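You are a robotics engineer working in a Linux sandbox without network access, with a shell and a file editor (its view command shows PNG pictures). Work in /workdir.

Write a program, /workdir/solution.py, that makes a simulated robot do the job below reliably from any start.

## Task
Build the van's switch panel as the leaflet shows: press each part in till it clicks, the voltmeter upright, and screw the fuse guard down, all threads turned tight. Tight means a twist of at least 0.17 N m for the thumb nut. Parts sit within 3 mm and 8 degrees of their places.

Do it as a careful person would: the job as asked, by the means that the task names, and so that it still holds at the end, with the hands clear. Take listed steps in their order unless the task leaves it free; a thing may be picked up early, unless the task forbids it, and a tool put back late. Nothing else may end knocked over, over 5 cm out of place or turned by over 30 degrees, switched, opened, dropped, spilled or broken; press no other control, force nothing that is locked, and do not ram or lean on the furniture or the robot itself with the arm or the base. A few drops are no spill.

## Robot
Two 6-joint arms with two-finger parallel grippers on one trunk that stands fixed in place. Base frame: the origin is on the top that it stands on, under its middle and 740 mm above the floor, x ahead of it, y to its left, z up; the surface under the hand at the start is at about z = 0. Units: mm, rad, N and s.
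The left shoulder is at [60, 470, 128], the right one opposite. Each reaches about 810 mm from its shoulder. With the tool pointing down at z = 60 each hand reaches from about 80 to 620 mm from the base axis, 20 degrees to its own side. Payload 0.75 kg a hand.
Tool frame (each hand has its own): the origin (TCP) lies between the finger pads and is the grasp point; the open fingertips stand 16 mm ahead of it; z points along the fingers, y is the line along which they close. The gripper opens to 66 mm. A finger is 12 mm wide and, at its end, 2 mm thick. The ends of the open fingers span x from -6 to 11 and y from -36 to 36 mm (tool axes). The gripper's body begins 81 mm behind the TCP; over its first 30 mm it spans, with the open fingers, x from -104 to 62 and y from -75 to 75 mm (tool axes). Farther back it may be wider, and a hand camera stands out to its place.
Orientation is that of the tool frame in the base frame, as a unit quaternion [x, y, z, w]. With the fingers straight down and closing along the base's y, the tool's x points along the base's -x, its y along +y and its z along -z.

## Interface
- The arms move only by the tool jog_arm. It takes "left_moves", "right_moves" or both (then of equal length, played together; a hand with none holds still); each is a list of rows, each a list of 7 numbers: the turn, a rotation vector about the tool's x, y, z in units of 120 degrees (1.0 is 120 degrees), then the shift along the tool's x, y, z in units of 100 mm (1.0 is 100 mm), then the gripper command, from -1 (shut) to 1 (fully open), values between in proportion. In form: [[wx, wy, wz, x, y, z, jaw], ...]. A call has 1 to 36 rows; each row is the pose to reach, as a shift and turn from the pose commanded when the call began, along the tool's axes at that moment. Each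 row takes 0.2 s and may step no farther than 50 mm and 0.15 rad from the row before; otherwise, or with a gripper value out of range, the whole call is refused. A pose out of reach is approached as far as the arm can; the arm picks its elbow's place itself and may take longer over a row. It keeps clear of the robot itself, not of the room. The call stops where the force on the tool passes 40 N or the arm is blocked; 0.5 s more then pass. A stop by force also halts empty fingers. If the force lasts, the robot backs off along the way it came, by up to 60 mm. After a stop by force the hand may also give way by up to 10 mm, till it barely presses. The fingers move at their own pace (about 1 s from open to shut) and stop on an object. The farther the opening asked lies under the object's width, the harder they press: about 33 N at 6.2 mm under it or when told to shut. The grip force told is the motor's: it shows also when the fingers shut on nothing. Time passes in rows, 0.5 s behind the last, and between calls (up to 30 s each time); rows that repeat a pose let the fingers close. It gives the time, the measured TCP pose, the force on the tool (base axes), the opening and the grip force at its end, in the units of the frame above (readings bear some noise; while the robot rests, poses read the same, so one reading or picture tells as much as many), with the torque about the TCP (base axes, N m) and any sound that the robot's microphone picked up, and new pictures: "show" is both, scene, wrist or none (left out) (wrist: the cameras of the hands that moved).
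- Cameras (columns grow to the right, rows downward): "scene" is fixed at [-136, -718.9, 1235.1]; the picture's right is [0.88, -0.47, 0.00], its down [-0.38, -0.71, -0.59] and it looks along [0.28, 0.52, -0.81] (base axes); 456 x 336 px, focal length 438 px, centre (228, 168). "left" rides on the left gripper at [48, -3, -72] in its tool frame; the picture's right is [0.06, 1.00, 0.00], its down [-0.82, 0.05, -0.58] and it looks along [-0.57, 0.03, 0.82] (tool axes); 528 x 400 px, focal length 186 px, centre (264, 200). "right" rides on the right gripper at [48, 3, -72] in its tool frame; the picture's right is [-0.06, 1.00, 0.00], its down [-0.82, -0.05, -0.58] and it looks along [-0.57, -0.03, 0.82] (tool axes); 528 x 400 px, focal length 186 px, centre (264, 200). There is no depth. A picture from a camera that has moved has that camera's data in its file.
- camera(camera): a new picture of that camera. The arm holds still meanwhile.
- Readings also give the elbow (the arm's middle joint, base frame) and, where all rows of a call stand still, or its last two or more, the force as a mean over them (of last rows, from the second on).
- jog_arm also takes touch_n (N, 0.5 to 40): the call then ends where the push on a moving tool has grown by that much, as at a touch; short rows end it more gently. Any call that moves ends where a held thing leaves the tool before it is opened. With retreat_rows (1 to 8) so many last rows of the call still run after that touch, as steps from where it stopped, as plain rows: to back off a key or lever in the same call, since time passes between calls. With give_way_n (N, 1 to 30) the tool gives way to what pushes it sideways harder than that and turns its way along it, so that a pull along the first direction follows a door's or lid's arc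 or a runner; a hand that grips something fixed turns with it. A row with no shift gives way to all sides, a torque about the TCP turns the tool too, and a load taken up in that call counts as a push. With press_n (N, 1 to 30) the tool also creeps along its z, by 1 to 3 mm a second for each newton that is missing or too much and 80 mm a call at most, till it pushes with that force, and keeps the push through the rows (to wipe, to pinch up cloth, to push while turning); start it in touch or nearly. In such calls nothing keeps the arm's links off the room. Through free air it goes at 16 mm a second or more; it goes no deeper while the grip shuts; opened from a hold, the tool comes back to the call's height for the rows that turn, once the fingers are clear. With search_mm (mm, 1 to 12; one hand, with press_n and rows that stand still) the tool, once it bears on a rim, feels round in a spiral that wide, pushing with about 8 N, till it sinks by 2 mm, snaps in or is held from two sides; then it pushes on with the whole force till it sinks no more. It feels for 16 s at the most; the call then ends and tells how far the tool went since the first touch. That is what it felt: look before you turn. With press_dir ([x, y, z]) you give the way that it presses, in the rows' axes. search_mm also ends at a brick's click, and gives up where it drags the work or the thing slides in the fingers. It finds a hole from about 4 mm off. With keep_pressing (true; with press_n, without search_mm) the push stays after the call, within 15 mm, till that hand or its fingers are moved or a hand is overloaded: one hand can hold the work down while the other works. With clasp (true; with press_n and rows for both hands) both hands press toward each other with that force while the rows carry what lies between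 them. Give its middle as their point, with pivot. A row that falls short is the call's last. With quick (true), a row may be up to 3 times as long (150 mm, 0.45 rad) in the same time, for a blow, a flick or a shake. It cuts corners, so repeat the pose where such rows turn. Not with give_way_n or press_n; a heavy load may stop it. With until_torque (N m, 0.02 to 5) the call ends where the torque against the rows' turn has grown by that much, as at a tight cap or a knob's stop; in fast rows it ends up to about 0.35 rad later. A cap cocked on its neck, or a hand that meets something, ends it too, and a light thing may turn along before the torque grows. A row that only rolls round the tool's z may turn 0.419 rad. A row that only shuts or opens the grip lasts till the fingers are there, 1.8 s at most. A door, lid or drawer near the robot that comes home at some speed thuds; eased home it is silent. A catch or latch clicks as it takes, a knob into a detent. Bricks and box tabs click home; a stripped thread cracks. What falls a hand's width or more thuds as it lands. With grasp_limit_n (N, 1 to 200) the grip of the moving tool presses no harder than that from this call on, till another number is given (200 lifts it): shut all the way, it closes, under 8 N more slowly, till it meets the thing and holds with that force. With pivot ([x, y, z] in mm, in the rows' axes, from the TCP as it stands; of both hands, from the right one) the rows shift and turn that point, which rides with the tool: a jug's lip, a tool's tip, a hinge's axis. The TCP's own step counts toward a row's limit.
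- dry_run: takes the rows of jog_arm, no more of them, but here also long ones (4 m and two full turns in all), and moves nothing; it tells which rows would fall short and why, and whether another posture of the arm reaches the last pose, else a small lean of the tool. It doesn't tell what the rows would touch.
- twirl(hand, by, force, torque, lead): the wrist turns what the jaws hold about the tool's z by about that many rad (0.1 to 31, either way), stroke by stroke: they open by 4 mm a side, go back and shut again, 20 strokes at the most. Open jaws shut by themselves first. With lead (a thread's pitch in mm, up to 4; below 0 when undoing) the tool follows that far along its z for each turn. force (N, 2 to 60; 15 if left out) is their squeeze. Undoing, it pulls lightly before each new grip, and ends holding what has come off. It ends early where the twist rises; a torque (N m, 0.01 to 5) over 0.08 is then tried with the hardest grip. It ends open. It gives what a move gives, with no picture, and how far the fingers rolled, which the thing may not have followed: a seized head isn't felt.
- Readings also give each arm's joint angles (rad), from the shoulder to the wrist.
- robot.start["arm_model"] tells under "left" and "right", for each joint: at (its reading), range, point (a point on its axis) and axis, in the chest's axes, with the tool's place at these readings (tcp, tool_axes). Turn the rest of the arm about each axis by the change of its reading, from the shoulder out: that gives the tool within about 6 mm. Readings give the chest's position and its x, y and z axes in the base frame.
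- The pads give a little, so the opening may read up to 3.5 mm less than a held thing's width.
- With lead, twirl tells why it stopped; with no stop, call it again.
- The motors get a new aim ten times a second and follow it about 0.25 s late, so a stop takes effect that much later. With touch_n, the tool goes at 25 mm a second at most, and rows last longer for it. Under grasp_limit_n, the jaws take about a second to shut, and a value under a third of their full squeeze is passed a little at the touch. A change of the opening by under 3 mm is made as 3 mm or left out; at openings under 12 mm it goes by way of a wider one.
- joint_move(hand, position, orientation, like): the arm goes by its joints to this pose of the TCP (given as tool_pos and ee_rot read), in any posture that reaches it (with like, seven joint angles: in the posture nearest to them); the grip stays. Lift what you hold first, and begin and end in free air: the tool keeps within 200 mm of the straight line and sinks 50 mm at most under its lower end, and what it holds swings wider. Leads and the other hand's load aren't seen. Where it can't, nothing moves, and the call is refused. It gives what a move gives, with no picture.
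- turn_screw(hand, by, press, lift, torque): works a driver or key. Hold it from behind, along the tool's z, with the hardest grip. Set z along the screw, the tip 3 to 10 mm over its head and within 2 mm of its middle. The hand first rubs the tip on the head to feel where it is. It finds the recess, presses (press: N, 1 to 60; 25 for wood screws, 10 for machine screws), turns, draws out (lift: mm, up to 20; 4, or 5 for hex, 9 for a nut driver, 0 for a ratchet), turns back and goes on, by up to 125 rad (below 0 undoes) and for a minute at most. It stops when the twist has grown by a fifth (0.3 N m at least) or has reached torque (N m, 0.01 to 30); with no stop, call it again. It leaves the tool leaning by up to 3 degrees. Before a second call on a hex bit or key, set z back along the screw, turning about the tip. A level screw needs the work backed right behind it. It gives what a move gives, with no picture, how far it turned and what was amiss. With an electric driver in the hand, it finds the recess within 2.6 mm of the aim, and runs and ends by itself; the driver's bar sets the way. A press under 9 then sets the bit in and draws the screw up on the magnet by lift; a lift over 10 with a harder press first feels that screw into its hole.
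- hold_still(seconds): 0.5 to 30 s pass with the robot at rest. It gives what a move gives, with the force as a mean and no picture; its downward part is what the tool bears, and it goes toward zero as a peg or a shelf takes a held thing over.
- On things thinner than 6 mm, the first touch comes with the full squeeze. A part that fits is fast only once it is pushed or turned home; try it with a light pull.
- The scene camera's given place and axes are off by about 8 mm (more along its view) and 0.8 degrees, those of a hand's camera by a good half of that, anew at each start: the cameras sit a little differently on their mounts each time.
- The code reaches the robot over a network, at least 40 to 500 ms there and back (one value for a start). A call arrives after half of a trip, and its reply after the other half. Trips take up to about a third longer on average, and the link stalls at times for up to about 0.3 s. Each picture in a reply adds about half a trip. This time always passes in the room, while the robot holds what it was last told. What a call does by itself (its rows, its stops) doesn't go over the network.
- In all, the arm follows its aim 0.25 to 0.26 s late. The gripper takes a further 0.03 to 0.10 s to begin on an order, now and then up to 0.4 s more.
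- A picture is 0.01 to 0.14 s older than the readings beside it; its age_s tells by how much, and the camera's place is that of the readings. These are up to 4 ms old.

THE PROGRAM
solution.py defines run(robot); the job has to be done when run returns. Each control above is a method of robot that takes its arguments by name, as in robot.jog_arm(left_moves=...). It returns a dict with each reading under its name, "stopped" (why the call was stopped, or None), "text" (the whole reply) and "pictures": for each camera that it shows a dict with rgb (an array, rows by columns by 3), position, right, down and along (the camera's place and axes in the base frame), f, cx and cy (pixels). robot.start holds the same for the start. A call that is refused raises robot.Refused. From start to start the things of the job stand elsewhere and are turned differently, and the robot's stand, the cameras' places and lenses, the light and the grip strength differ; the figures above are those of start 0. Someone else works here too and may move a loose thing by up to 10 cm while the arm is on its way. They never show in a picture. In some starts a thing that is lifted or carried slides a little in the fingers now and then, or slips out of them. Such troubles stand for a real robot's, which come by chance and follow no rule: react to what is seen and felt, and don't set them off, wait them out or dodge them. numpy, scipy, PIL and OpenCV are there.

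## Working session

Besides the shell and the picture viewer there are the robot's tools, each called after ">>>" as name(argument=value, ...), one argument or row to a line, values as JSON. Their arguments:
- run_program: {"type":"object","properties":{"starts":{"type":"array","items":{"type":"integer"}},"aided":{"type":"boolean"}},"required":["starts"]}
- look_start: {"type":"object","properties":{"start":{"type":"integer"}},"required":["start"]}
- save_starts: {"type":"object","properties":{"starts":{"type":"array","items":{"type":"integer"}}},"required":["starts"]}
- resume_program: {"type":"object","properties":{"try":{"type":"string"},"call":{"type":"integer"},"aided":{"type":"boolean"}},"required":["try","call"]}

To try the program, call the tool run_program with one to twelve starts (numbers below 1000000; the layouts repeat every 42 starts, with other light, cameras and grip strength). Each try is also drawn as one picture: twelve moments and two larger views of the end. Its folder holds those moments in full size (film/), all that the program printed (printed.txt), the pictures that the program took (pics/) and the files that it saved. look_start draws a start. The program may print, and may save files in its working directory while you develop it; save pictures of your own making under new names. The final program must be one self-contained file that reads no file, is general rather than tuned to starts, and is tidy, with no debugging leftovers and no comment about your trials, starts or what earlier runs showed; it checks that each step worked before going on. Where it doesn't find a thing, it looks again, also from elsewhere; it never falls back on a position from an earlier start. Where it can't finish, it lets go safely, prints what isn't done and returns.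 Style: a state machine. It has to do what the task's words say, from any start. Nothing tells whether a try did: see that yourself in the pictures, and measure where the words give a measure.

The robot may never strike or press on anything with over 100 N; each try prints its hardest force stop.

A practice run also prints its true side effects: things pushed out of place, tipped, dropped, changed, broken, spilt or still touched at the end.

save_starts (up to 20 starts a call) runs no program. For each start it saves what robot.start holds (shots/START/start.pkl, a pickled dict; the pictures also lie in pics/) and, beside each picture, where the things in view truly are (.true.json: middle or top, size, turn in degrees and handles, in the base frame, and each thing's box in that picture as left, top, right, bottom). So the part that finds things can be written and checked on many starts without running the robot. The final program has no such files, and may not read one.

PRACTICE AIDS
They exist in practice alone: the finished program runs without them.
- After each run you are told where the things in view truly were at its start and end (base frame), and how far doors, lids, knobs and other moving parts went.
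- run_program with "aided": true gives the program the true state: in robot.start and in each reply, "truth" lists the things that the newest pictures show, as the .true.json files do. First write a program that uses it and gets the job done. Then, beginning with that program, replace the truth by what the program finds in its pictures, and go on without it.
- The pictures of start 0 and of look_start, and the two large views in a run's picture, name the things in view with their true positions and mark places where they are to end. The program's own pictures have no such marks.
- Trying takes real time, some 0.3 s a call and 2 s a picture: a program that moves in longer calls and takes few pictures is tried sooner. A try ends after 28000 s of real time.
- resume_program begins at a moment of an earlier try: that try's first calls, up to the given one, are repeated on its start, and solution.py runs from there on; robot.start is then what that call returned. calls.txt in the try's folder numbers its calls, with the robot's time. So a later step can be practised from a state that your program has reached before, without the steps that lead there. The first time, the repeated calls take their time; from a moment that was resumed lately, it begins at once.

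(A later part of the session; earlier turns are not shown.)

```bash
cd /workdir && cat src/c_scene.py src/h_plan.py
```

```text
# ----------------------------------------------------------------------------------------------
# What is in the way
# ----------------------------------------------------------------------------------------------

FULL_OPENING, FINGERTIP, PAD_MIDDLE = 66.0, 16.0, 3.0
SIDE_MARGIN = 1.5


def finger_balls():
    """Balls (x, y, z, radius) that cover the finger on the +y side, with y counted from its pad."""
    balls = []
    for back in (0, 3, 6, 10, 15, 21, 28, 36, 46, 58, 72, 86):
        taper = min(back, 55)
        for x in np.linspace(-2.4 - 0.36 * taper, 8.2 + 0.26 * taper, 4):
            balls += [(x, y, FINGERTIP - back, 0.07 * back) for y in (0.1 * taper, 2.2 + 0.38 * back)]
    return np.array(balls)


def body_balls():
    """Balls that cover the gripper's body, its camera and the wrist, in the tool's frame."""
    blocks = (((-24, 20), (-67, 67), (-92, -89)), ((52, 54), (0, 0), (-86, -80)),
              ((-96, -30), (-15, 15), (-122, -89)))
    balls = [(*point, 16) for block in blocks
             for point in itertools.product(*(np.linspace(a, b, int((b - a) / 16) + 2) for a, b in block))]
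    return np.unique(balls + [(0, 0, z, 55) for z in (-140, -170, -200)], axis=0)


FINGER_BALLS, BODY_BALLS = finger_balls(), body_balls()


def finger_pair(opening):
    finger = FINGER_BALLS + (0, opening / 2, 0, 0)
    return np.vstack([finger, finger * (1, -1, 1, 1)])


def moved(frame, balls):
    return np.c_[carry(frame, balls[:, :3]), balls[:, 3]]


class Scene:
    """Placed solids, to keep clear of and to see things against."""

    def __init__(self, bodies):
        self.bodies = bodies
        self.axes = np.array([place[:3, :3] for place, _ in bodies])
        self.middles = np.array([carry(place, solid.middle) for place, solid in bodies])
        self.round = np.array([isinstance(solid, Drum) for _, solid in bodies])
        self.halves = np.array([solid.half for _, solid in bodies]) + SIDE_MARGIN * (abs(self.axes[:, 2]) < 0.9)

    def gaps(self, points, chosen):
        local = abs(np.matmul(points - self.middles[chosen, None], self.axes[chosen]))
        drums = self.round[chosen]
        local[drums, :, 0], local[drums, :, 1] = np.hypot(local[drums, :, 0], local[drums, :, 1]), -1e3
        beyond = local - self.halves[chosen, None]
        return np.sqrt((np.maximum(beyond, 0) ** 2).sum(2)) + np.minimum(beyond.max(2), 0)

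    def slack(self, balls, enough=20.0):
        """The least gap between any ball and any solid, up to what is enough."""
        middle = balls[:, :3].mean(0, keepdims=True)
        extent = (np.linalg.norm(balls[:, :3] - middle, axis=1) + balls[:, 3]).max()
        near = np.flatnonzero(self.gaps(middle, np.arange(len(self.bodies)))[:, 0] < extent + enough)
        return float((self.gaps(balls[:, :3], near) - balls[:, 3]).min(initial=enough))

    def depths(self, eye, rays):
        """How far along each ray each solid begins."""
        return np.array([first_hit([solid], carry(inverse(place), eye), rays @ place[:3, :3])[1]
                         for place, solid in self.bodies])

    def floor(self, x, y):
        """The height of the topmost surface at a place."""
        return 400 - float(self.depths(np.array([x, y, 400.0]), np.array([[0.0, 0.0, -1.0]])).min(initial=400))


# ----------------------------------------------------------------------------------------------
# Choosing grasps
# ----------------------------------------------------------------------------------------------

APPROACH, LIFT, FINGER_ROOM = 32.0, 30.0, 10.0
REST_SPOTS = ([(-112, y) for y in range(-240, 241, 60)] + [(-195, y) for y in (-120, -40, 40, 120)]
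              + [(x, y) for x in (-50, 40) for y in (-290, -225, 225, 290)])
REGRASP_EFFORT, STEEPEST_LEAN = 3.0, 57.0


@dataclass(eq=False)
class Grasp:
    """The tool's pose in a part's frame, the part's width between the fingers, and their room around it.

    Only a square grasp, with the pads flat on the part, is fit to take it to its seat.
    """
    tool: np.ndarray
    width: float
    room: float = FINGER_ROOM
    square: bool = True

    @property
    def tilt(self):
        return lean(-self.tool[:3, 2])


def grasp_at(frame, depth, width, middle=PAD_MIDDLE):
    """The grasp along a frame's x, from its z, with its origin so deep behind the fingertips."""
    return Grasp(frame @ turn_deg(2, 90) @ DOWN @ shift(-middle, 0, depth - FINGERTIP), width)


def grasps_of(part):
    """Grasps across the guard, and along the x of other parts, so that these can be tipped upright."""
    if part.kind == "guard":
        return [grasp_at(shift(-32, 0, 0) @ turn_deg(2, -90) @ turn_deg(0, tilt), 5, GUARD[1])
                for tilt in (0, -12, 12, -24, 24)]
    grasps = []
    for tilt in np.arange(180, -180, -15 if part.round else -7.5):
        tilted = turn_deg(0, tilt)
        sine, cosine = tilted[2, 1:3]
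        if part.kind == "rocker":
            grasps.append(grasp_at(shift(0, 0, 6.2) @ tilted, 7, 43.2))
        elif part.kind == "fuse":
            aside = np.sign(sine) * (1.9 - 5 * abs(cosine)) * (abs(sine) > 0.3)
            grasps.append(grasp_at(shift(0, aside, 4.4 - 2.4 * cosine) @ tilted, 0, 18.9))
        elif part.kind == "module" and abs(tilt) < 120:
            grasps.append(grasp_at(shift(0, 0, 11.5) @ tilted, 6, 35.6))
        elif part.kind == "module":
            grasps.append(grasp_at(shift(0, 0, -9) @ tilted, 5, 27.7))
        elif part.kind == "knob":
            grasps.append(grasp_at(tilted, 4, 24))
        else:
            grasps.append(grasp_at(shift(0, 0, 1.5) @ tilted, 5, 25, PAD_MIDDLE if tilt else 0))
    return grasps


def makeshift_grasps(part):
    """For a part in a tight spot: the usual grasps with less room, and pinches from above any way round."""
    less = shift(0, 0, 0 if part.kind == "fuse" else -2.5)
    grasps = [Grasp(grasp.tool @ less, grasp.width, FINGER_ROOM / 2) for grasp in grasps_of(part)]
    depth = min(4, part.place[2, 3] - carry(part.place, part.hull)[:, 2].min() - 0.4)
    for yaw, aside, tilt in itertools.product(range(0, 360, 15), (0, -4, 4), (0, -20, 20)):
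        frame = shift(*part.place[:3, 3]) @ turn_deg(2, yaw) @ shift(0, aside, 0)
        across = carry(inverse(frame) @ part.place, part.hull)[:, 0]
        frame = frame @ shift((across.min() + across.max()) / 2, 0, abs(tilt) / 12) @ turn_deg(0, tilt)
        if np.ptp(across) < FULL_OPENING - FINGER_ROOM:
            grasps.append(Grasp(grasp_at(inverse(part.place) @ frame, depth, 0).tool, np.ptp(across), 6, False))
    return grasps


def alike_turns(part, place):
    """The turns about its own axis, in degrees, that leave a part's shape as it is."""
    if not part.round:
        return 0, 180
    return np.degrees(np.arctan2(-place[2, 0], place[2, 1])) + np.arange(0, 360, 15)


def standing(part, turned, height):
    """A turned pose of a part, with its lowest point at some height."""
    return shift(0, 0, height - carry(turned, part.hull)[:, 2].min()) @ turned


def effort(arm, scene, tool, opening, gap, margin=4.0):
    """How awkward it is to have the open hand at a pose and to come and go; infinite if it cannot be."""
    if lean(-tool[:3, 2]) > STEEPEST_LEAN:
        return np.inf
    postures = []
    for place in (tool, tool @ shift(0, 0, -APPROACH), shift(0, 0, LIFT) @ tool):
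        postures.append(arm.posture(place))
        if postures[-1] is None or abs(postures[-1] - postures[0]).max() > 0.6:
            return np.inf
    fingers = scene.slack(moved(tool, finger_pair(opening)), 6)
    if fingers < gap or scene.slack(moved(tool, BODY_BALLS), 5) < margin or arm.slack(scene, postures[1], opening, 5, False) < margin:
        return np.inf
    q = postures[0]
    return ((lean(-tool[:3, 2]) / 45) ** 2 + max(0, 0.5 - arm.linkage.room(q)) * 3 + max(0, 0.7 - q[4]) * 2
            + max(0, -0.3 - q[2]) + max(0, gap + 2 - fingers) / 3)


def easiest(ways):
    """Of tuples that begin with an effort, the one with the least; None if none can be done."""
    return min((way for way in ways if np.isfinite(way[0])), key=lambda way: way[0], default=None)


class Planner:
    """Finds the ways to take one part to its seat: at once, or by putting it down in a better pose."""

    def __init__(self, arms, bench, part, held=False):
        self.arms, self.part = arms, part
        self.scene = bench.scene(part)
        self.grasps = grasps_of(part)
        self.gap = -0.2 if part.kind == "fuse" else 0.8
        self.held = held
        self.steepest = {"nut": 4, "module": 22, "knob": 22}.get(part.kind, 62) + 3 * held
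        self.seat_way, self.rest_way, self.outlook = map(cache, (self.seat_way, self.rest_way, self.outlook))

    def effort(self, arm, grasp, place):
        """The grasp that the hand has in fact is allowed closer to things than the planned ones."""
        gap, margin = (self.gap - 1.5, 0.5) if self.held and grasp not in self.grasps else (self.gap, 4.0)
        return effort(arm, self.scene, place @ grasp.tool, grasp.width + grasp.room, gap, margin)

    def seat_way(self, arm, grasp, dial):
        """(effort, pose) of the best way round in which to hold the part to its seat, or None."""
        part = self.part
        if not grasp.square or grasp.tilt > self.steepest:
            return None
        turns = alike_turns(part, part.seat) if dial is None else (-dial,)
        return easiest((1.5 * self.effort(arm, grasp, shift(0, 0, part.leeway) @ seat), seat)
                       for seat in (part.seat @ turn_deg(2, angle) for angle in turns))

    def outlook(self, spot, yaw, tilt):
        """The effort that remains once the part rests in a pose; infinite if there is no room for it."""
        place = settled(self.part, shift(*spot, 30) @ turn_deg(2, yaw) @ turn_deg(0, tilt))
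        balls = moved(shift(0, 0, 3) @ place, self.part.balls)
        if self.scene.slack(balls, 3) < 2.9 or np.ptp(floor_height(balls[:, :3] + (0, 0, 100))) > 0:
            return np.inf
        picks = self.picks(self.grasps, place, None)
        way = self.direct(picks) or easiest((8 + cost + grasp.tilt / 10 + abs(spot[1]) / 100,)
                                            for cost, _, grasp, _, _ in picks)
        return REGRASP_EFFORT + way[0] if way else np.inf

    def rests(self, arm, grasp, tilt):
        """The ways to let go of the part so that it comes to rest with some tilt: (effort, pose)."""
        part = self.part
        releases = [(0, 0), (0, 4)] if part.kind == "guard" else [(0, 0), (6, 0), (-6, 0), (12, 0), (-12, 0), (0, 4)]
        tipped = [(abs(askew) / 12 + drop / 2, standing(part, turn_deg(0, tilt + askew), drop)) for askew, drop in releases]
        for spot, yaw in itertools.product(REST_SPOTS, range(0, 360, 30)):
            stand = shift(*spot, floor_height(np.r_[spot, 100])) @ turn_deg(2, yaw)
            for cost, place in tipped:
                cost += self.effort(arm, grasp, stand @ place)
                if np.isfinite(cost):
                    alike_yaw = 0 if part.round and tilt == 0 else (yaw + 180 * (tilt < 0)) % (360 if tilt else 180)
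                    yield cost + self.outlook(spot, alike_yaw, abs(tilt)), stand @ place
                    break

    def rest_way(self, arm, grasp):
        """(effort, pose) of the best place in which to let go of the part for another grasp, or None."""
        upright = None if self.part.kind == "fuse" else easiest(self.rests(arm, grasp, 0))
        if upright or self.part.kind == "guard":
            return upright
        return easiest(way for tilt in (90, -90) for way in self.rests(arm, grasp, tilt))

    def makeshift_rest(self, arm, grasp):
        """(effort, pose) of a place in which to set the part down however it hangs in the fingers, or None."""
        ways = []
        for spot, yaw, tilt in itertools.product(REST_SPOTS, range(0, 360, 45), (0, -25, 25)):
            hanging = turn_deg(2, yaw) @ turn_deg(1, tilt) @ DOWN @ inverse(grasp.tool)
            hanging[:3, 3] = (*spot, 0)
            place = standing(self.part, hanging, floor_height(np.r_[spot, 100]) + 3)
            if self.scene.slack(moved(shift(0, 0, 12) @ place, self.part.balls), 15) > 14:
                ways.append((self.effort(arm, grasp, place) + 20, place))
        return easiest(ways)

    def picks(self, grasps, place, dial):
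        """Each way to pick the part up from a pose: (effort, arm, grasp, alike pose, dial)."""
        picks = []
        for grasp in grasps:
            for angle in alike_turns(self.part, place) if grasp.square else (0,):
                alike = place @ turn_deg(2, angle)
                tool = alike @ grasp.tool
                if lean(-tool[:3, 2]) <= STEEPEST_LEAN and abs(tool[2, 1]) < (0.3 if self.part.round else 0.8):
                    picks += [(self.effort(arm, grasp, alike) + 3 * abs(tool[2, 1]), arm, grasp, alike,
                               None if dial is None else dial - angle) for arm in self.arms]
        return [pick for pick in picks if np.isfinite(pick[0])]

    def direct(self, picks):
        """The best of some picks after which the part can go straight to its seat, or None."""
        return easiest((cost + way[0], arm, grasp, alike, dial) for cost, arm, grasp, alike, dial in picks
                       if (way := self.seat_way(arm, grasp, dial)))

    @staticmethod
    def varied(picks):
        """The easiest picks that differ in the arm, the tilt or the side that the camera is on."""
        kinds = {}
        for pick in sorted(picks, key=lambda pick: pick[0]):
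            _, arm, grasp, _, _ = pick
            kinds.setdefault((arm, round(grasp.tilt / 15 + 0.1), grasp.tool[2, 0] > 0), pick)
        return kinds.values()

    def pick(self, whim):
        """The pick to begin with, or None. A whim shuffles picks that differ by less than it in effort."""
        chance, part = np.random.default_rng(round(100 * whim)), self.part
        for grasps in (self.grasps, makeshift_grasps(part)):
            picks = [(cost + whim * chance.random(), *pick) for cost, *pick in self.picks(grasps, part.place, part.dial)]
            best = self.direct(picks)
            bound = REGRASP_EFFORT + (3 if part.kind == "fuse" else 0.5)
            for cost, arm, grasp, alike, dial in self.varied(picks):
                if (best is None or cost + bound < best[0]) and (way := self.rest_way(arm, grasp)):
                    best = easiest([(cost + way[0], arm, grasp, alike, dial)] + [best] * bool(best))
            if best:
                return best
        return None
```

```bash
cd /workdir && cat src/e_find.py
```

```text
# ----------------------------------------------------------------------------------------------
# Colours
# ----------------------------------------------------------------------------------------------

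BACKDROPS = {"table": (160, 160, 160), "mat": (100, 112, 127), "white": (228, 225, 220)}
GREY = (100, 100, 100)
# Each paint is a mix of tones: a colour, the brightness range it shows in, its spread and its share.
PAINTS = {
    "table": [(GREY, 148, 172, 0, 0.7), (GREY, 90, 190, 0, 0.3)],
    "mat": [(BACKDROPS["mat"], 103, 123, 0.1, 0.7), (BACKDROPS["mat"], 60, 140, 0.2, 0.3)],
    "white": [(GREY, 195, 255, 0, 0.75), (GREY, 90, 255, 0, 0.25)],
    "black": [(GREY, 15, 95, 0, 0.9), (GREY, 15, 230, 0, 0.1)],
    "hole": [((60, 48, 25), 0, 60, 0.6, 1)],
    "steel": [(GREY, 50, 255, 0, 0.75), (GREY, 235, 255, 0, 0.25)],
    "wood": [((105, 80, 55), 35, 130, 0.3, 1)],
    "yellow": [((155, 126, 35), 40, 200, 0.18, 1)],
    "green": [((51, 92, 60), 20, 140, 0.22, 1)],
    "red": [((145, 48, 47), 30, 180, 0.22, 1)],
    "blue": [((55, 75, 130), 30, 170, 0.2, 1)],
    "orange": [((185, 116, 52), 60, 230, 0.2, 1)],
    "brown": [((120, 84, 66), 35, 190, 0.22, 1)],
    "teal": [((54, 120, 122), 40, 200, 0.22, 1)],
    "clear": [((146, 160, 165), 130, 200, 0.3, 0.8), ((130, 137, 145), 125, 255, 0.5, 0.2)],
    "brass": [((130, 101, 42), 35, 200, 0.2, 0.75), ((250, 242, 170), 180, 255, 0.6, 0.25)],
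}
PAINT_NAMES = [*PAINTS, "any"]
GLOSSY = ("yellow", "green", "red", "blue", "orange", "brown", "teal")
EVIDENCE = 3.0


def colour_cells(rgb):
    """The cell of the likelihood table for each colour: brightness, red over green, blue over green."""
    red, green, blue = rgb[..., 0], rgb[..., 1], rgb[..., 2]
    light = np.clip((red + green + blue) / 24, 0, 31).astype(np.int32)
    first, second = (np.clip((channel - green) / 3 + 48, 0, 95).astype(np.int32) for channel in (red, blue))
    return (light * 96 + first) * 96 + second


def likelihood_table(glare):
    """For each paint, the log likelihood of each cell, against that of an unknown surface.

    With glare, the bright paints may also show washed out.
    """
    light, first, second = np.meshgrid(np.arange(4, 256, 8), *[np.arange(-142.5, 144, 3)] * 2,
                                       indexing="ij", sparse=True)
    table = []
    for name, tones in PAINTS.items():
        density = 0
        if glare and name in GLOSSY:
            tones = tones + [(np.add(tones[0][0], 185 - np.mean(tones[0][0])), 125, 245, 0.35, 0.4)]
        for (red, green, blue), darkest, lightest, spread_, share in tones:
            angle = np.arctan2(blue - green, red - green)
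            strength = np.hypot(blue - green, red - green) * (3 * light / (red + green + blue)) ** 0.75
            along = first * np.cos(angle) + second * np.sin(angle) - strength
            across = second * np.cos(angle) - first * np.sin(angle)
            noise = 2.5 + 0.012 * light
            wide, narrow = np.hypot(noise, spread_ * strength), np.hypot(noise, 0.07 * strength * (1 + glare))
            outside = np.maximum(np.maximum(darkest - light, light - lightest), 0) / 6
            density = density + share / (wide * narrow * (lightest - darkest + 15)) * (
                1 + ((along / wide) ** 2 + (across / narrow) ** 2 + outside ** 2) / 8) ** -5
        table.append(np.log(density.ravel() * 4e5 + np.exp(-EVIDENCE)))
    return np.array(table + [0 * table[0]], np.float32)


LIKELIHOODS = {glare: likelihood_table(glare) for glare in (False, True)}


def paint_numbers(solids):
    return np.array([PAINT_NAMES.index(solid.paint if solid.paint in PAINTS else "any") for solid in solids])


class Look:
    """A view in even light, with what the known scene would show at each pixel."""

    def __init__(self, view, scene, glare=False):
        self.view, self.likelihood = view, LIKELIHOODS[glare]
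        rows, columns = view.free.shape
        self.grid = np.stack(np.meshgrid(np.arange(1, columns, 2.0), np.arange(1, rows, 2.0)), -1)
        self.rays = view.rays(self.grid)
        self.depth = np.full(self.grid.shape[:2], 1e4, np.float32)
        self.backdrop = np.full(self.grid.shape[:2], PAINT_NAMES.index("any"))
        self.add(scene.bodies)
        self.rgb = view.rgb * self.gain()
        self.cells = colour_cells(cv2.GaussianBlur(self.rgb, (0, 0), 0.5))

    def add(self, bodies):
        """Draws solids into the backdrop."""
        for place, solid in bodies:
            corners = carry(inverse(self.view.camera) @ place, solid.corners())
            if corners[:, 2].max() < 1:
                continue
            pixels = self.view.pixels(corners) / 2 if corners[:, 2].min() > 1 else np.array([(0, 0), (1e3, 1e3)])
            (left, top), (right, bottom) = np.clip([pixels.min(0), pixels.max(0) + 1], 0, 1e3).astype(int)
            window = np.s_[top:bottom, left:right]
            eye = carry(inverse(place), self.view.camera[:3, 3])
            _, depth = first_hit([solid], eye, self.rays[window] @ place[:3, :3])
            self.backdrop[window][depth < self.depth[window]] = paint_numbers([solid])[0]
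            self.depth[window] = np.minimum(self.depth[window], depth)

    def including(self, bodies):
        other = copy.copy(self)
        other.depth, other.backdrop = self.depth.copy(), self.backdrop.copy()
        other.add(bodies)
        return other

    def gain(self):
        """The factor for each pixel and channel that gives the bench and the mat their own colours."""
        wanted = np.array([BACKDROPS.get(name, (0, 0, 0)) for name in PAINT_NAMES], np.float32)[self.backdrop]
        seen = sample(self.view.rgb, self.grid)
        usable = (wanted[..., 0] > 0) & (sample(self.view.free, self.grid) > 0.99)
        ratios = np.log((wanted + 1) / (seen + 1))
        unclipped = usable & (seen.max(2) < 250)
        if unclipped.sum() < 200:
            return np.float32(1)
        light = ratios.mean(2)
        cast = np.median((ratios - light[..., None])[unclipped], axis=0)
        usable &= abs(ratios - light[..., None] - cast).max(2) < 0.07
        field_ = np.full(light.shape, np.median(light[unclipped]), np.float32)
        for width, tolerance in ((30, 0.5), (14, 0.25), (8, 0.15)):
            weight = (usable & (abs(light - field_) < tolerance)).astype(np.float32)
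            field_ += cv2.GaussianBlur((light - field_) * weight, (0, 0), width) / (
                cv2.GaussianBlur(weight, (0, 0), width) + 0.02)
        return np.exp(cv2.resize(field_, self.view.free.shape[::-1])[..., None] + cast).astype(np.float32)

    def at(self, image, pixels, scale=1):
        column, row = np.moveaxis((pixels / scale).astype(int), -1, 0)
        return image[row.clip(0, image.shape[0] - 1), column.clip(0, image.shape[1] - 1)]

    def evidence(self, paints, pixels):
        """From -1 to 1: how much better than the backdrop each of some paints explains each pixel."""
        cells = self.at(self.cells, pixels)
        backdrop = np.max([self.likelihood[self.at(self.backdrop, pixels + offset, 2), cells]
                           for offset in ((-1, -1), (1, 1), (-1, 1), (1, -1))], axis=0)
        return np.array([np.clip((self.likelihood[paint, cells] - backdrop) / EVIDENCE, -1, 1) for paint in paints])

    def open_to(self, points, slack=4.0):
        """Whether neither the hand nor the scene hides points."""
        seen = carry(inverse(self.view.camera), points)
        pixels = self.view.pixels(seen)
        return ((self.at(self.view.free, pixels) > 0.5) & (seen[..., 2] > 20)
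                & (self.at(self.depth, pixels, 2) > seen[..., 2] - slack))


# ----------------------------------------------------------------------------------------------
# Finding a part's pose
# ----------------------------------------------------------------------------------------------

class Match:
    """Scores poses of a part near a spot by how well its paints cover what some looks show there."""

    def __init__(self, part, spot, looks, rays_across=19):
        self.part, self.radius = part, length(part.half[1:] if part.round else part.half)
        self.eyes, self.rays, self.values, self.limits = [], [], [], []
        disc = np.stack(np.meshgrid(*[spread(rays_across)] * 2), -1).reshape(-1, 2)
        disc = disc[np.hypot(*disc.T) < 1] * (self.radius + 5)
        self.cell = (2 * (self.radius + 5) / rays_across) ** 2
        for look in looks:
            eye = look.view.camera[:3, 3]
            ahead = unit(spot - eye)
            right = unit(np.cross(look.view.camera[:3, 1], ahead))
            points = spot + disc @ [right, np.cross(ahead, right)]
            points = points[look.open_to(points, self.radius + 5)]
            pixels = look.view.project(points)
            values = look.evidence(paint_numbers(part.solids), pixels)
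            self.limits.append((look.at(look.depth, pixels, 2) + 2) / ((points - eye) @ look.view.camera[:3, 2]))
            self.eyes.append(eye)
            self.rays.append(points - eye)
            self.values.append(np.vstack([values, 0 * values[:1]]))

    def covered(self, places):
        """For each look, the solid that each ray meets in each pose."""
        for eye, rays, limits in zip(self.eyes, self.rays, self.limits):
            local = ((vectors @ places[:, :3, :3]).astype(np.float32) for vectors in (eye - places[:, None, :3, 3], rays))
            hits, depths = first_hit(self.part.solids, *local)
            yield np.where(depths < limits, hits, -1)

    def scores(self, places):
        return sum(values[hits, np.arange(values.shape[1])].sum(1)
                   for values, hits in zip(self.values, self.covered(places)))

    def middle(self, guess):
        """The point that lies behind the middle of the part's paints in all looks."""
        normal, right = 0.02 * np.eye(3), 0.02 * guess
        for eye, rays, values in zip(self.eyes, self.rays, self.values):
            weights = np.maximum(values.max(0) - 0.3, 0)
            if weights.sum() > 1:
                ray = unit(weights @ rays)
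                across = np.eye(3) - np.outer(ray, ray)
                normal, right = normal + across, right + across @ eye
        return np.linalg.solve(normal, right)

    def quality(self, place):
        """From -1 to 1: how well the paints fit inside the outline, less what is left over around it."""
        inside, left_over, count = 0.0, 0.0, 1e-6
        for values, (hits,) in zip(self.values, self.covered(place[None])):
            inside += values[hits, np.arange(len(hits))].sum()
            left_over += np.maximum(values.max(0) - 0.5, 0)[hits < 0].sum()
            count += (hits >= 0).sum()
        return (inside - left_over) / max(count, 0.6 * self.part.half[0] * self.part.half[1] * 4 / self.cell)

    def search(self, places, spreads, keep=4, brood=24):
        """Improves the best of some resting poses by ever smaller random steps; gives them best first."""
        chance = np.random.default_rng(0)
        places = settled(self.part, places)
        places = places[np.argsort(-self.scores(places))[:keep]]
        for spread_ in spreads:
            steps = chance.normal(size=(brood, 6)) * spread_
            steps[0] = 0
            tried = settled(self.part, places[:, None] @ np.array([nudge(step) for step in steps]))
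            scores = self.scores(tried.reshape(-1, 4, 4)).reshape(len(places), brood)
            order = np.argsort(-scores.max(1))[:max(2, 3 * len(places) // 4)]
            places = tried[order, scores.argmax(1)[order]]
        return places


def settled(part, places):
    """Poses lowered or raised until they rest on what lies under them."""
    places = places.copy()
    places[..., 2, 3] -= part.hover(places)
    return places


def orientations(round_):
    """Turns that come near any way in which a part may lie."""
    turns = []
    for tilt in range(0, 181, 30):
        for yaw in np.linspace(0, 360, max(1, round(14 * np.sin(np.radians(tilt)))), endpoint=False):
            turns += [turn_deg(2, yaw) @ turn_deg(0, tilt) @ turn_deg(2, spin_)
                      for spin_ in ((0,) if round_ else range(0, 180, 30))]
    return np.array(turns)


ORIENTATIONS = {round_: orientations(round_) for round_ in (False, True)}


def edge_finds(look, part, place, reach):
    """Points on a part's paint edges, the pixels at which the look shows them, and the normals there."""
    view, to_part = look.view, inverse(place) @ look.view.camera
    to_camera, eye = inverse(to_part), to_part[:3, 3]
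    points, along = (np.vstack(column) for column in zip(*(solid.edges(eye, 1.5) for solid in part.solids)))
    pixels, tangents, normals = view.across(carry(to_camera, points), along @ to_part[:3, :3])
    _, depth = first_hit(part.solids, eye, points - eye)
    good = ((1 - depth) * length(eye) < 0.5) & look.open_to(carry(place, points))
    sides = []
    for side in (-1, 1):
        hits, _ = first_hit(part.solids, eye, view.rays(pixels + 0.3 * side * normals) @ place[:3, :3])
        backdrop = look.at(look.backdrop, pixels + 1.5 * side * normals, 2)
        sides.append(np.where(hits < 0, backdrop, paint_numbers(part.solids)[hits])[:, None])
        good &= look.at(view.free, pixels + (1 + reach / 2) * side * normals) > 0.5
    steps, before, after = profiles(look.rgb, pixels, tangents, normals, reach)
    leads = [np.tanh((look.likelihood[sides[0], cells] - look.likelihood[sides[1], cells]) / EVIDENCE)
             for cells in (colour_cells(before), colour_cells(after))]
    change = np.linalg.norm(np.sqrt(after.clip(0)) - np.sqrt(before.clip(0)), axis=-1)
    offsets, strength = strongest(steps, change * np.clip(0.25 + leads[0] - leads[1], 0, 1.25), reach)
    good &= (sides[0] != sides[1])[:, 0]
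    found = good & (strength > 0.6)
    return points[found], (pixels + offsets[:, None] * normals)[found], normals[found], good.sum()


def refine(part, place, looks, reaches=(4, 3, 2, 1.5), spreads=(0.3, 0.3, 0.3, 8, 8, 8), frame=None):
    """Moves a pose until the part's edges lie on those in the looks; gives it and the share that do.

    Each look may be off by a fraction of a pixel. The spreads tell how far the part may turn
    about a frame's axes and shift along them.
    """
    expected, slips = place, np.zeros((len(looks), 2))
    pivot = np.eye(4) if frame is None else inverse(place) @ frame
    axes, lever = pivot[:3, :3].T, np.cross(np.eye(3), pivot[:3, 3]).T
    weighted = np.block([[axes, 0 * axes], [axes @ lever, axes]]) / np.array(spreads)[:, None]
    trust = block_diag(weighted.T @ weighted, np.eye(slips.size) / 0.4 ** 2)
    for reach in reaches:
        finds = [edge_finds(look, part, place, reach) for look in looks]
        for _ in range(3):
            rows, errors = [], []
            for i, (look, (points, pixels, normals, _)) in enumerate(zip(looks, finds)):
                to_camera = inverse(look.view.camera) @ place
                seen = carry(to_camera, points)
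                slopes = look.view.slopes(seen, normals) @ to_camera[:3, :3]
                rows.append(np.c_[np.cross(points, slopes), slopes, np.kron(np.eye(len(looks))[i], normals)])
                errors.append(((pixels - look.view.pixels(seen) - slips[i]) * normals).sum(1))
            rows, errors = np.vstack(rows), np.concatenate(errors)
            weights = 1 / (1 + (2.5 * errors / reach) ** 2) ** 2
            pull = trust @ np.r_[difference(place, expected), -slips.ravel()]
            step = np.linalg.solve(rows.T @ (rows * weights[:, None]) + trust, rows.T @ (weights * errors) + pull)
            place, slips = place @ nudge(step), slips + step[6:].reshape(-1, 2)
    return place, np.exp(-(errors / 0.8) ** 2).sum() / (sum(find[3] for find in finds) + 10)


def fit_near(part, spot, looks):
    """The resting pose near a spot that fits the looks best, and its quality."""
    if not looks:
        return shift(*spot), 0.0
    for _ in range(2):
        spot = Match(part, spot, looks).middle(spot)
    match, fine = Match(part, spot, looks), Match(part, spot, looks, 36)
    spreads = [np.r_[[0.16] * 3, [match.radius / 8] * 3] * scale for scale in (1, 0.8, 0.6, 0.4)]
    starts = shift(*spot) @ ORIENTATIONS[part.round]
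    tilts = np.digitize(starts[:, 2, 2], (-0.8, 0.8))
    found = [match.search(starts[tilts == tilt], spreads, 8 if tilt == 1 else 3) for tilt in range(3)]
    places = [*found[1][:2], *(settled(part, part.toppled(places[0])) for places in found)]
    return polish(part, places, looks, fine)


def polish(part, places, looks, match):
    """The best of some poses and of their near rivals, refined, and its quality."""
    best = max((judge(part, place, looks, match) for place in places), key=lambda fit: fit[1])
    if best[1] > 0.1:
        level = part.toppled(best[0])
        rivals = [level, level @ turn_deg(0, 180), best[0] @ turn_deg(0, 180),
                  best[0] @ shift(0, 0, 4), best[0] @ shift(0, 0, -4)]
        best = max([best] + [judge(part, settled(part, rival), looks, match) for rival in rivals], key=lambda fit: fit[1])
    return best


def judge(part, place, looks, match):
    """A pose refined, and from -1 to 1 how well its paints, its edges and its footing fit."""
    place, edges = refine(part, place, looks)
    footing = 0.05 * np.clip(abs(part.hover(place)) - 1.5, 0, 4) + 0.02 * np.clip(part.wobble(place) - 6, 0, 6)
    return place, (match.quality(place) + edges) / 2 - footing


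def best_fit(part, looks, guesses):
    """The best of some guesses (handicap, pose, spreads, frame of the spreads), refined, and its quality."""
    match, fits = Match(part, guesses[0][1][:3, 3], looks, 36), []
    for handicap, place, spreads, frame in guesses:
        place, edges = refine(part, place, looks, spreads=spreads, frame=frame)
        fits.append((place, (edges if part.kind == "guard" else (match.quality(place) + edges) / 2) - handicap))
    return max(fits, key=lambda fit: fit[1])


def fit_at_rest(part, place, look):
    """A resting part's pose corrected by one look."""
    return best_fit(part, [look], [(0, place, (0.02, 0.02, 0.1, 4, 4, 0.5), shift(*place[:3, 3]))])


def fit_in_hand(part, place, look):
    """A held part's pose, which may have turned or slid between the pads, and the fit's quality.

    One picture tells little about depth, so that stays as it was unless the part has clearly moved.
    """
    pads, camera = look.view.tool @ shift(PAD_MIDDLE, 0, FINGERTIP - 4), look.view.camera
    ahead = unit(place[:3, 3] - camera[:3, 3])
    right = unit(np.cross(camera[:3, 1], ahead))
    sight = pose(np.array([right, np.cross(ahead, right), ahead]).T, place[:3, 3])
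    guesses = [(0, place, (0.003, 0.003, 0.01, 0.4, 0.25, 0.03), sight)]
    for angle, out in ((0, 0), (0, 3), (0, 7), (-15, 0), (15, 0), (-35, 0), (35, 0)):
        slid = pads @ shift(0, 0, out) @ turn_deg(1, angle) @ inverse(pads) @ place
        guesses.append((0.14 + abs(angle) / 600, slid, (0.03, 0.1, 0.05, 3, 0.5, 3), pads))
    return best_fit(part, [look], guesses)


def fit_at_seat(part, seat, looks, heights):
    """The pose of a part that stands in its seat at one of some heights."""
    return best_fit(part, looks, [(0, shift(0, 0, height) @ seat, (0.04, 0.04, 0.02, 0.7, 0.7, 2), seat) for height in heights])


def dial_marks():
    """Points on the dark marks of the voltmeter's face, with x towards the top of its scale."""
    def stroke(start, end):
        return np.linspace(start, end, int(2 * length(np.subtract(end, start))) + 1)

    def ray(degrees, inner, outer):
        return carry(turn_deg(2, degrees), stroke((inner, 0, 0), (outer, 0, 0)))

    marks = [ray(15 * i, 12.3, 13.7) for i in range(-8, 9)] + [ray(120, -1.5, 11.5)]
    marks += [stroke((-11.7, 0, 0), (-6.2, y, 0)) for y in (-2.2, 2.2)]
    marks += [ray(60 * i, 8.3, 8.3) + stroke((-1, y, 0), (1, y, 0)) for i in range(-2, 2) for y in (-1.1, 1.1)]
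    return np.vstack(marks)


DIAL_MARKS, DIAL_PITCH = dial_marks(), 0.25


def read_dial(part, place, looks):
    """The angle in degrees from the voltmeter's x to the top of its scale; None if that is not seen."""
    steps = np.arange(-20, 20, DIAL_PITCH)
    grid = np.stack([*np.meshgrid(steps, steps), np.full((len(steps),) * 2, part.half[2])], -1)
    angles, scores = np.arange(0, 360, 1.0), []
    marks = np.array([carry(turn_deg(2, angle), DIAL_MARKS)[:, :2] for angle in angles])
    offsets = np.stack(np.meshgrid(*[np.arange(-3, 3.1, 0.4)] * 2), -1).reshape(-1, 1, 1, 2)
    for look in looks:
        if unit(look.view.camera[:3, 3] - place[:3, 3]) @ place[:3, 2] > 0.5:
            green = sample(look.rgb[..., 1], look.view.project(carry(place, grid)))
            paper = cv2.morphologyEx(green, cv2.MORPH_CLOSE, np.ones((11, 11)))
            dark = np.minimum(1 - green / (paper + 1), 0.4) * (paper > 0.6 * np.median(paper[50:-50, 50:-50]))
            dark = ((dark - cv2.GaussianBlur(dark, (0, 0), 8)) * look.open_to(carry(place, grid))).astype(np.float32)
            scores.append(sample(dark, (marks + offsets - steps[0]) / DIAL_PITCH + 0.5).mean(2).max(0))
    if not scores:
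        return None
    scores = gaussian_filter1d(np.sum(scores, axis=0), 1, mode="wrap")
    best = angles[scores.argmax()]
    #dev log('dial scores', scores.max().round(3), (scores[abs(wrap(angles - best, 360)) > 25].max() / scores.max()).round(2))
    return float(best) if scores[abs(wrap(angles - best, 360)) > 25].max() < 0.8 * scores.max() else None
```

```bash
cd /workdir && cat src/e_survey.py src/d_view.py
```

```text
# ----------------------------------------------------------------------------------------------
# Keeping track of the parts
# ----------------------------------------------------------------------------------------------

MAP_PITCH = 4.0
MAP = np.stack(np.meshgrid(np.arange(-340, 260, MAP_PITCH), np.arange(-590, 590, MAP_PITCH), [0.0],
                           indexing="ij"), -1)[:, :, 0]
MAP[..., 2] = floor_height(MAP + (0, 0, 100))
FAINT_FIT, GOOD_FIT = 0.12, 0.3


def paint_maps(paints, looks, height):
    """For each paint, the mean evidence of it at a height above each spot of the bench."""
    points = MAP + (0, 0, height)
    total, count = np.zeros((len(paints), *MAP.shape[:2])), np.full(MAP.shape[:2], 0.3)
    for look in looks:
        seen = look.open_to(points) & (np.linalg.norm(points - look.view.camera[:3, 3], axis=-1) < 480)
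        total[:, seen] += look.evidence([PAINT_NAMES.index(paint) for paint in paints], look.view.project(points[seen]))
        count += seen
    return total / count


def peaks(image, least, apart):
    """The map's cells at which an image has its high points, highest first."""
    tops = (image >= cv2.dilate(image, np.ones((2 * apart + 1,) * 2))) & (image > least)
    return sorted(map(tuple, np.argwhere(tops)), key=lambda cell: -image[cell])


def nearest_looks(looks, spot, count=4):
    seeing = [look for look in looks if look.open_to(spot[None], 15)[0]]
    return sorted(seeing, key=lambda look: length(look.view.camera[:3, 3] - spot))[:count]


def find_guard(part, looks):
    """The clear guard's pose, by a search for a strip of its size, and the fit's quality."""
    shown = paint_maps(["clear"], looks, 18)[0].clip(-0.4, 1)
    x, y = np.meshgrid(*[np.arange(-32, 33) * MAP_PITCH] * 2, indexing="ij")
    found = []
    for yaw in np.radians(np.arange(0, 180, 3)):
        along, across = abs(x * np.cos(yaw) + y * np.sin(yaw)), abs(y * np.cos(yaw) - x * np.sin(yaw))
        strip, around = ((along < GUARD[0] / 2 + extra) & (across < GUARD[1] / 2 + extra) for extra in (0, 12))
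        score = cv2.filter2D(shown, -1, (1.0 * strip - 0.5 * (around & ~strip)) / strip.sum())
        cell = np.unravel_index(score.argmax(), score.shape)
        found.append((score[cell], shift(*MAP[cell] + (0, 0, 9)) @ turn(2, yaw)))
    return fit_guard(part, settled(part, max(found, key=lambda item: item[0])[1]), looks)


def fit_guard(part, place, looks):
    """The guard's pose near a given one, and the fit's quality."""
    ends = [carry(place, (x, 0, 9)) for x in (-80, 0, 80)]
    looks = list({id(look): look for end in ends for look in nearest_looks(looks, end, 3)}.values())
    if not looks:
        return place, 0.0
    return max((refine(part, place @ shift(x, 0, 0), looks, (6, 4, 4, 3, 2, 1.5), spreads=(0.01, 0.1, 0.1, 10, 10, 3))
                for x in (-14, -7, 0, 7, 14)), key=lambda fit: fit[1])


class Bench:
    """The furniture, and the parts as they were last seen."""

    def __init__(self, robot_foot):
        self.fixed = furniture(robot_foot)
        self.parts = kit()

    def bodies(self, *without):
        return [body for part in self.parts if part.place is not None and part not in without for body in part.bodies()]

    def scene(self, *without):
        return Scene(self.fixed + self.bodies(*without))

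    def loose(self):
        return [part for part in self.parts if not part.done and part.place is not None]

    def lost(self):
        return [part for part in self.parts if not part.done and part.place is None]

    def looks(self, views):
        return [Look(view, self.scene(*self.loose())) for view in views]

    def amid_others(self, part, looks):
        return [look.including(self.bodies(part)) for look in looks]

    def refit(self, part, looks):
        """A part's pose near where it was last seen, and the fit's quality."""
        looks, spot = self.amid_others(part, looks), part.place[:3, 3]
        if part.kind == "guard":
            return fit_guard(part, part.place, looks)
        looks = nearest_looks(looks, spot)
        fits = [polish(part, [part.place], looks, Match(part, spot, looks, 36)), fit_near(part, spot, looks)]
        if length((part.place - part.seat)[:2, 3]) < 15:
            fits.append(fit_at_seat(part, part.seat, looks, np.arange(0, part.entry, 4)))
        return max(fits, key=lambda fit: fit[1])

    def confirm(self, part, looks):
        """Corrects a part's pose by close looks; it is lost if they show nothing or another part there."""
        place, quality = self.refit(part, looks)
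        #dev dev.fit('close', part, place, self.amid_others(part, looks), quality, place[:3, 3] - part.place[:3, 3], round(lean(place[:3, 2])))
        if quality < GOOD_FIT:
            part.decoys.append(part.place[:3, 3])
        part.place = place if quality > GOOD_FIT else None
        looks = self.amid_others(part, looks)
        for other in self.parts:
            if part.place is not None and not other.done and other.kind == part.kind != "nut" and other is not part:
                if judge(other, place, looks, Match(other, place[:3, 3], looks, 36))[1] > quality + 0.04:
                    #dev log('it is the', other.name)
                    part.place, other.place = other.place, place
                    return self.confirm(other, looks)

    def review(self, looks, *besides):
        """Marks as lost the parts that are no longer where some looks should show them."""
        for part in self.loose():
            spot = part.place[:3, 3]
            near = [look for look in nearest_looks(self.amid_others(part, looks), spot)
                    if length(look.view.camera[:3, 3] - spot) < 280]
            if part not in besides and len(near) > 1 and part.kind != "guard":
                if Match(part, spot, near).quality(part.place) < 0.1:
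                    place, quality = self.refit(part, looks)
                    #dev log('review', part.name, round(quality, 2), place[:3, 3] - spot)
                    part.place = place if quality > GOOD_FIT else None

    def discover(self, looks, least):
        """Finds lost parts among what the looks show and the known things do not explain."""
        looks = [look.including(self.bodies()) for look in looks]
        for kinds in (("rocker", "module"), ("nut", "knob"), ("fuse",)):
            wanted = [part for part in self.lost() if part.kind in kinds]
            for quality, part, place in sorted(self.candidates(wanted, looks), key=lambda fit: -fit[0]):
                if quality > least and part.place is None and self.unclaimed(part, place[:3, 3]):
                    #dev log('found', part.name, round(quality, 2), place[:3, 3], round(lean(place[:3, 2])))
                    part.place = place
                    for look in looks:
                        look.add(part.bodies())
        for part in self.lost():
            if part.kind == "guard":
                place, quality = find_guard(part, looks)
                #dev log('found', part.name, round(quality, 2), place[:3, 3], round(lean(place[:3, 2])))
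                part.place = place if quality > least else None

    def unclaimed(self, part, spot):
        """Whether a spot is neither another part's nor one where a close look did not show this part."""
        return (all(length(other.place[:3, 3] - spot) > 9 + other.half[1] for other in self.loose())
                and sum(length(decoy - spot) < 15 for decoy in part.decoys) < 2)

    @staticmethod
    def candidates(parts, looks):
        """Fits of some parts at the spots that show most of their colours: (quality, part, pose)."""
        fits = []
        for colour, kind in sorted({(part.colour, part.kind) for part in parts}):
            alike = [part for part in parts if (part.colour, part.kind) == (colour, kind)]
            size, paints = alike[0].half[2], [colour] + ["white"] * (colour == "black" and kind == "module")
            heights = (4, 10) if kind == "fuse" else (size, 2 * size)
            layers = [cv2.GaussianBlur(paint_maps(paints, looks, height).max(0).clip(0), (0, 0), size / 2 / MAP_PITCH)
                      for height in heights]
            for cell in peaks(np.max(layers, axis=0), 0.12, 4)[:2 + 2 * len(alike)]:
                spot = MAP[cell] + (0, 0, heights[np.argmax([layer[cell] for layer in layers])])
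                for part in alike:
                    place, quality = fit_near(part, spot, nearest_looks(looks, spot))
                    fits.append((quality, part, place))
        return fits


def console_error(look, point):
    """By how much the console, near a point, lies off where the arm's readings put it."""
    view = look.view
    heights = view.camera[2, 3] + look.depth * look.rays[..., 2]
    clear = cv2.resize((heights < FACE + 1).astype(np.uint8), view.free.shape[::-1]) * view.free
    found = sight_marks(view, FACE_MARKS, view.camera, clear, 3)
    if found is None:
        return np.zeros(3)
    camera, spread_ = found
    seen = carry(inverse(camera), point)
    slopes = camera[:3, :3] @ np.c_[np.cross(np.eye(3), seen).T, np.eye(3)]
    return np.linalg.solve(np.eye(3) + slopes @ spread_ @ slopes.T / 0.8 ** 2, carry(view.camera, seen) - point)


# ----------------------------------------------------------------------------------------------
# Pictures
# ----------------------------------------------------------------------------------------------

FINGER_OUTLINE = np.array([(19.6, 21.4, -35), (8.1, 3.3, 15), (8.2, 0.5, 16.4), (-2.0, 0.1, 15.6),
                           (-20.4, 5.0, -35), (-24, 3, -55)])


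def sample(image, pixels):
    """The image's values at pixel positions, which may come in an array of any shape."""
    flat = (pixels.reshape(-1, 2) - 0.5).astype(np.float32)
    grid = np.vstack([flat, np.zeros((1024 - len(flat) % 1024, 2), np.float32)])
    values = cv2.remap(image, grid.reshape(-1, 1024, 2), None, cv2.INTER_LINEAR,
                       borderMode=cv2.BORDER_REPLICATE)
    values = values.reshape(-1, *image.shape[2:])[:len(flat)]
    return values.reshape(pixels.shape[:-1] + image.shape[2:])


class View:
    """A hand camera's picture, with the arm's joints and opening when it was taken."""

    def __init__(self, picture, arm):
        self.rgb = np.asarray(picture["rgb"]).astype(np.float32)
        self.focal = picture["f"]
        self.centre = np.array([picture["cx"], picture["cy"]])
        self.arm = arm
        self.joints = arm.joints
        self.opening = arm.opening
        self.tool = arm.tool_at(self.joints)
        self.camera = self.tool @ arm.mount()
        self.free = self.beside_fingers()

    def beside_fingers(self):
        """One where the picture shows the room, zero where it shows the hand."""
        to_camera, (rows, columns) = inverse(self.arm.mount()), self.rgb.shape[:2]
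        free = np.zeros((rows, columns), np.uint8)
        free[1:-1, 1:-1] = 1
        for side, border in ((-1, -columns), (1, 2 * columns)):
            outline = self.pixels(carry(to_camera, (FINGER_OUTLINE + (0, self.opening / 2, 0)) * (1, side, 1)))
            outline = np.vstack([outline, (outline[-1, 0], rows), (border, rows), (border, outline[0, 1])])
            cv2.fillPoly(free, [np.round((outline - 0.5) * 16).astype(np.int32)], 0, shift=4)
        return cv2.erode(free, np.ones((3, 3))).astype(np.float32)

    def pixels(self, seen):
        """The pixels of points that are given in the camera's frame."""
        return self.centre + self.focal * seen[..., :2] / np.maximum(seen[..., 2:], 1.0)

    def project(self, points):
        return self.pixels(carry(inverse(self.camera), points))

    def rays(self, pixels):
        flat = (np.asarray(pixels, float) - self.centre) / self.focal
        return np.concatenate([flat, np.ones_like(flat[..., :1])], -1) @ self.camera[:3, :3].T

    def on_level(self, pixels, height):
        """Where the rays through pixels meet a level plane; far off where they miss it."""
        rays, eye = self.rays(pixels), self.camera[:3, 3]
        return eye + rays * (height - eye[2]) / np.minimum(rays[..., 2:], -1e-3)

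    def shows(self, points):
        return sample(self.free, self.project(points)) > 0.99

    def across(self, seen, along):
        """Pixels of edge points in the camera's frame, and the edge's direction and normal there."""
        pixels = self.pixels(seen)
        tangents = unit(self.pixels(seen + 0.1 * along) - pixels)
        return pixels, tangents, np.c_[-tangents[:, 1], tangents[:, 0]]

    def slopes(self, seen, normals):
        """How pixels move along their normals as points in the camera's frame move."""
        depth = seen[:, 2:]
        return self.focal / depth * np.c_[normals, -(normals * seen[:, :2]).sum(1, keepdims=True) / depth]


def profiles(image, pixels, tangents, normals, reach):
    """Offsets across edges, every half pixel, and the image's values a pixel before and after each."""
    steps = np.arange(-reach - 1, reach + 1.01, 0.5)
    line = pixels[:, None] + steps[:, None] * normals[:, None]
    values = sum(sample(image, line + side * tangents[:, None]) for side in (-1, 0, 1)) / 3
    return steps[2:-2], values[:, :-4], values[:, 4:]


def strongest(steps, strength, reach):
    """Offset and height of each profile's best peak, near ones preferred; no peak gives zero."""
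    rows = np.arange(len(strength))
    best = (strength * np.exp(-0.5 * (steps / reach) ** 2)).argmax(1).clip(1, len(steps) - 2)
    before, peak, after = (strength[rows, best + i] for i in (-1, 0, 1))
    fine = np.clip(0.5 * (before - after) / np.minimum(before - 2 * peak + after, -1e-6), -1, 1)
    return steps[best] + 0.5 * fine, np.where((peak >= before) & (peak >= after), peak, 0)


# ----------------------------------------------------------------------------------------------
# The console as a landmark
# ----------------------------------------------------------------------------------------------

def rectangle_marks(x, y, size_x, size_y, bright_side, spacing=3.0):
    marks = []
    for nx, ny in ((1, 0), (-1, 0), (0, 1), (0, -1)):
        span = (size_y if nx else size_x) - 2
        count = max(1, int(span / spacing))
        for t in ((np.arange(count) + 0.5) / count - 0.5) * span:
            marks.append([(x + nx * size_x / 2 + abs(ny) * t, y + ny * size_y / 2 + abs(nx) * t, FACE),
                          (ny, nx, 0), (bright_side * nx, bright_side * ny, 0)])
    return marks


def circle_marks(x, y, diameter):
    angles = np.linspace(0, 2 * np.pi, 28, endpoint=False)
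    return [[(x + diameter / 2 * c, y + diameter / 2 * s, FACE), (-s, c, 0), (c, s, 0)]
            for c, s in zip(np.cos(angles), np.sin(angles))]


def face_marks():
    """Points on the edges of the console's face, each with its edge's direction and its white side."""
    marks = rectangle_marks(0, 0, *CONSOLE, -1, spacing=5.0)
    for y in COLUMNS:
        marks += rectangle_marks(ROCKER_ROW, y, *ROCKER_HOLE, 1)
        marks += rectangle_marks(6.4, y, 3.3, 31.2, 1) + rectangle_marks(-16.6, y, 3.3, 23.8, 1)
    for x, y in ROUND_HOLES.values():
        marks += circle_marks(x, y, ROUND_HOLE)
    return np.array(marks)


def finger_marks(opening):
    """Points on the fingers' outlines in the tool's frame, in the same form."""
    marks = []
    for tip, root, bright, parts in ((1, 0, (1, 0, 0), np.linspace(0.05, 0.5, 20)),
                                     (2, 3, (0, -1, 0), np.linspace(0.2, 0.7, 6)),
                                     (3, 4, (0, -1, 0), np.linspace(0.05, 0.5, 20))):
        start, along = FINGER_OUTLINE[tip] + (0, opening / 2, 0), FINGER_OUTLINE[root] - FINGER_OUTLINE[tip]
        marks += [[start + t * along, unit(along), bright] for t in parts]
    return np.vstack([marks, np.multiply(marks, (1, -1, 1))])


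FACE_MARKS = face_marks()


def find_console(view):
    """Where the console lies in the view's frame, by its pattern alone: (score, pose)."""
    x, y = np.meshgrid(np.arange(-93, 94, 6.0), np.arange(-177, 178, 6.0))
    points = np.c_[x.ravel(), y.ravel(), np.full(x.size, FACE)]
    x, y = points[:, 0], points[:, 1]
    pattern = ((abs(x) < CONSOLE[0] / 2) & (abs(y) < CONSOLE[1] / 2)).astype(float)
    for column in COLUMNS:
        pattern[(abs(x - ROCKER_ROW) < ROCKER_HOLE[0] / 2) & (abs(y - column) < ROCKER_HOLE[1] / 2)] = -0.3
        pattern[(abs(x - FUSE_ROW) < 6) & (abs(y - column) < 12.5)] = 0
    for hole_x, hole_y in ROUND_HOLES.values():
        pattern[np.hypot(x - hole_x, y - hole_y) < ROUND_HOLE / 2] = -0.3
    white = cv2.GaussianBlur(view.rgb.min(2), (0, 0), 2)

    def best_of(centre, yaws, spans, step):
        places = np.array([(a, b, 0) for a in np.arange(-spans[0], spans[0] + 1, step)
                           for b in np.arange(-spans[1], spans[1] + 1, step)]) + centre
        found = []
        for yaw in yaws:
            pixels = view.project(carry(turn_deg(2, yaw), points) + places[:, None])
            shown, seen = sample(view.free, pixels), sample(white, pixels)
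            count = shown.sum(1, keepdims=True) + 1e-6
            seen = seen - (seen * shown).sum(1, keepdims=True) / count
            wanted = pattern - (pattern * shown).sum(1, keepdims=True) / count
            score = (seen * wanted * shown).sum(1) / np.sqrt(
                (seen ** 2 * shown).sum(1) * (wanted ** 2 * shown).sum(1) + 1e-6)
            score *= np.minimum(1, 2 * count[:, 0] / len(points))
            found.append((score.max(), yaw, places[score.argmax()]))
        return max(found, key=lambda item: item[0])

    _, yaw, place = best_of(np.zeros(3), range(-20, 21, 5), (100, 160), 10)
    score, yaw, place = best_of(place, yaw + np.arange(-4, 5, 2), (9, 9), 3)
    return score, shift(*place) @ turn_deg(2, yaw)


def sight_marks(view, marks, camera, free, reach):
    """The camera's pose by known dark-to-light edges, and its covariance; None if they do not fit."""
    white, bloom = view.rgb.min(2), 0.0
    points, along, bright = marks.transpose(1, 0, 2)
    trust = np.diag([3e4, 3e4, 3e4, 0.5, 0.5, 0.5, 20.0]) / reach ** 2
    for width in [w for w in (14, 10, 8, 6, 4, 3, 2, 2) if w <= reach]:
        seen = carry(inverse(camera), points)
        pixels, tangents, normals = view.across(seen, along @ camera[:3, :3])
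        whiter = view.pixels(seen + 0.1 * bright @ camera[:3, :3]) - pixels
        normals *= np.sign((whiter * normals).sum(1, keepdims=True))
        steps, before, after = profiles(white, pixels, tangents, normals, width)
        offsets, strength = strongest(steps, after - before, width)
        good = (profiles(free, pixels, tangents, normals, width + 1)[1].min(1) > 0.99) & (strength > 25)
        good &= seen[:, 2] > 20
        if good.sum() < 40:
            return None
        found, normals = (pixels + offsets[:, None] * normals)[good], normals[good]
        for _ in range(4):
            seen = carry(inverse(camera), points[good])
            errors = ((found - view.pixels(seen)) * normals).sum(1) - bloom
            slopes = view.slopes(seen, normals)
            jacobian = np.c_[np.cross(slopes, seen), -slopes, np.ones(len(seen))]
            weights = 1 / (1 + (5 * errors / width) ** 2) ** 2
            normal = jacobian.T @ (jacobian * weights[:, None]) + trust
            step = np.linalg.solve(normal, jacobian.T @ (weights * errors))
            camera, bloom = camera @ nudge(step), bloom + step[6]
    fitting = int((abs(errors) < 0.7).sum())
    if fitting < 50 or fitting < 0.6 * len(errors):
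        return None
    return camera, np.linalg.inv(normal)[:6, :6]
```

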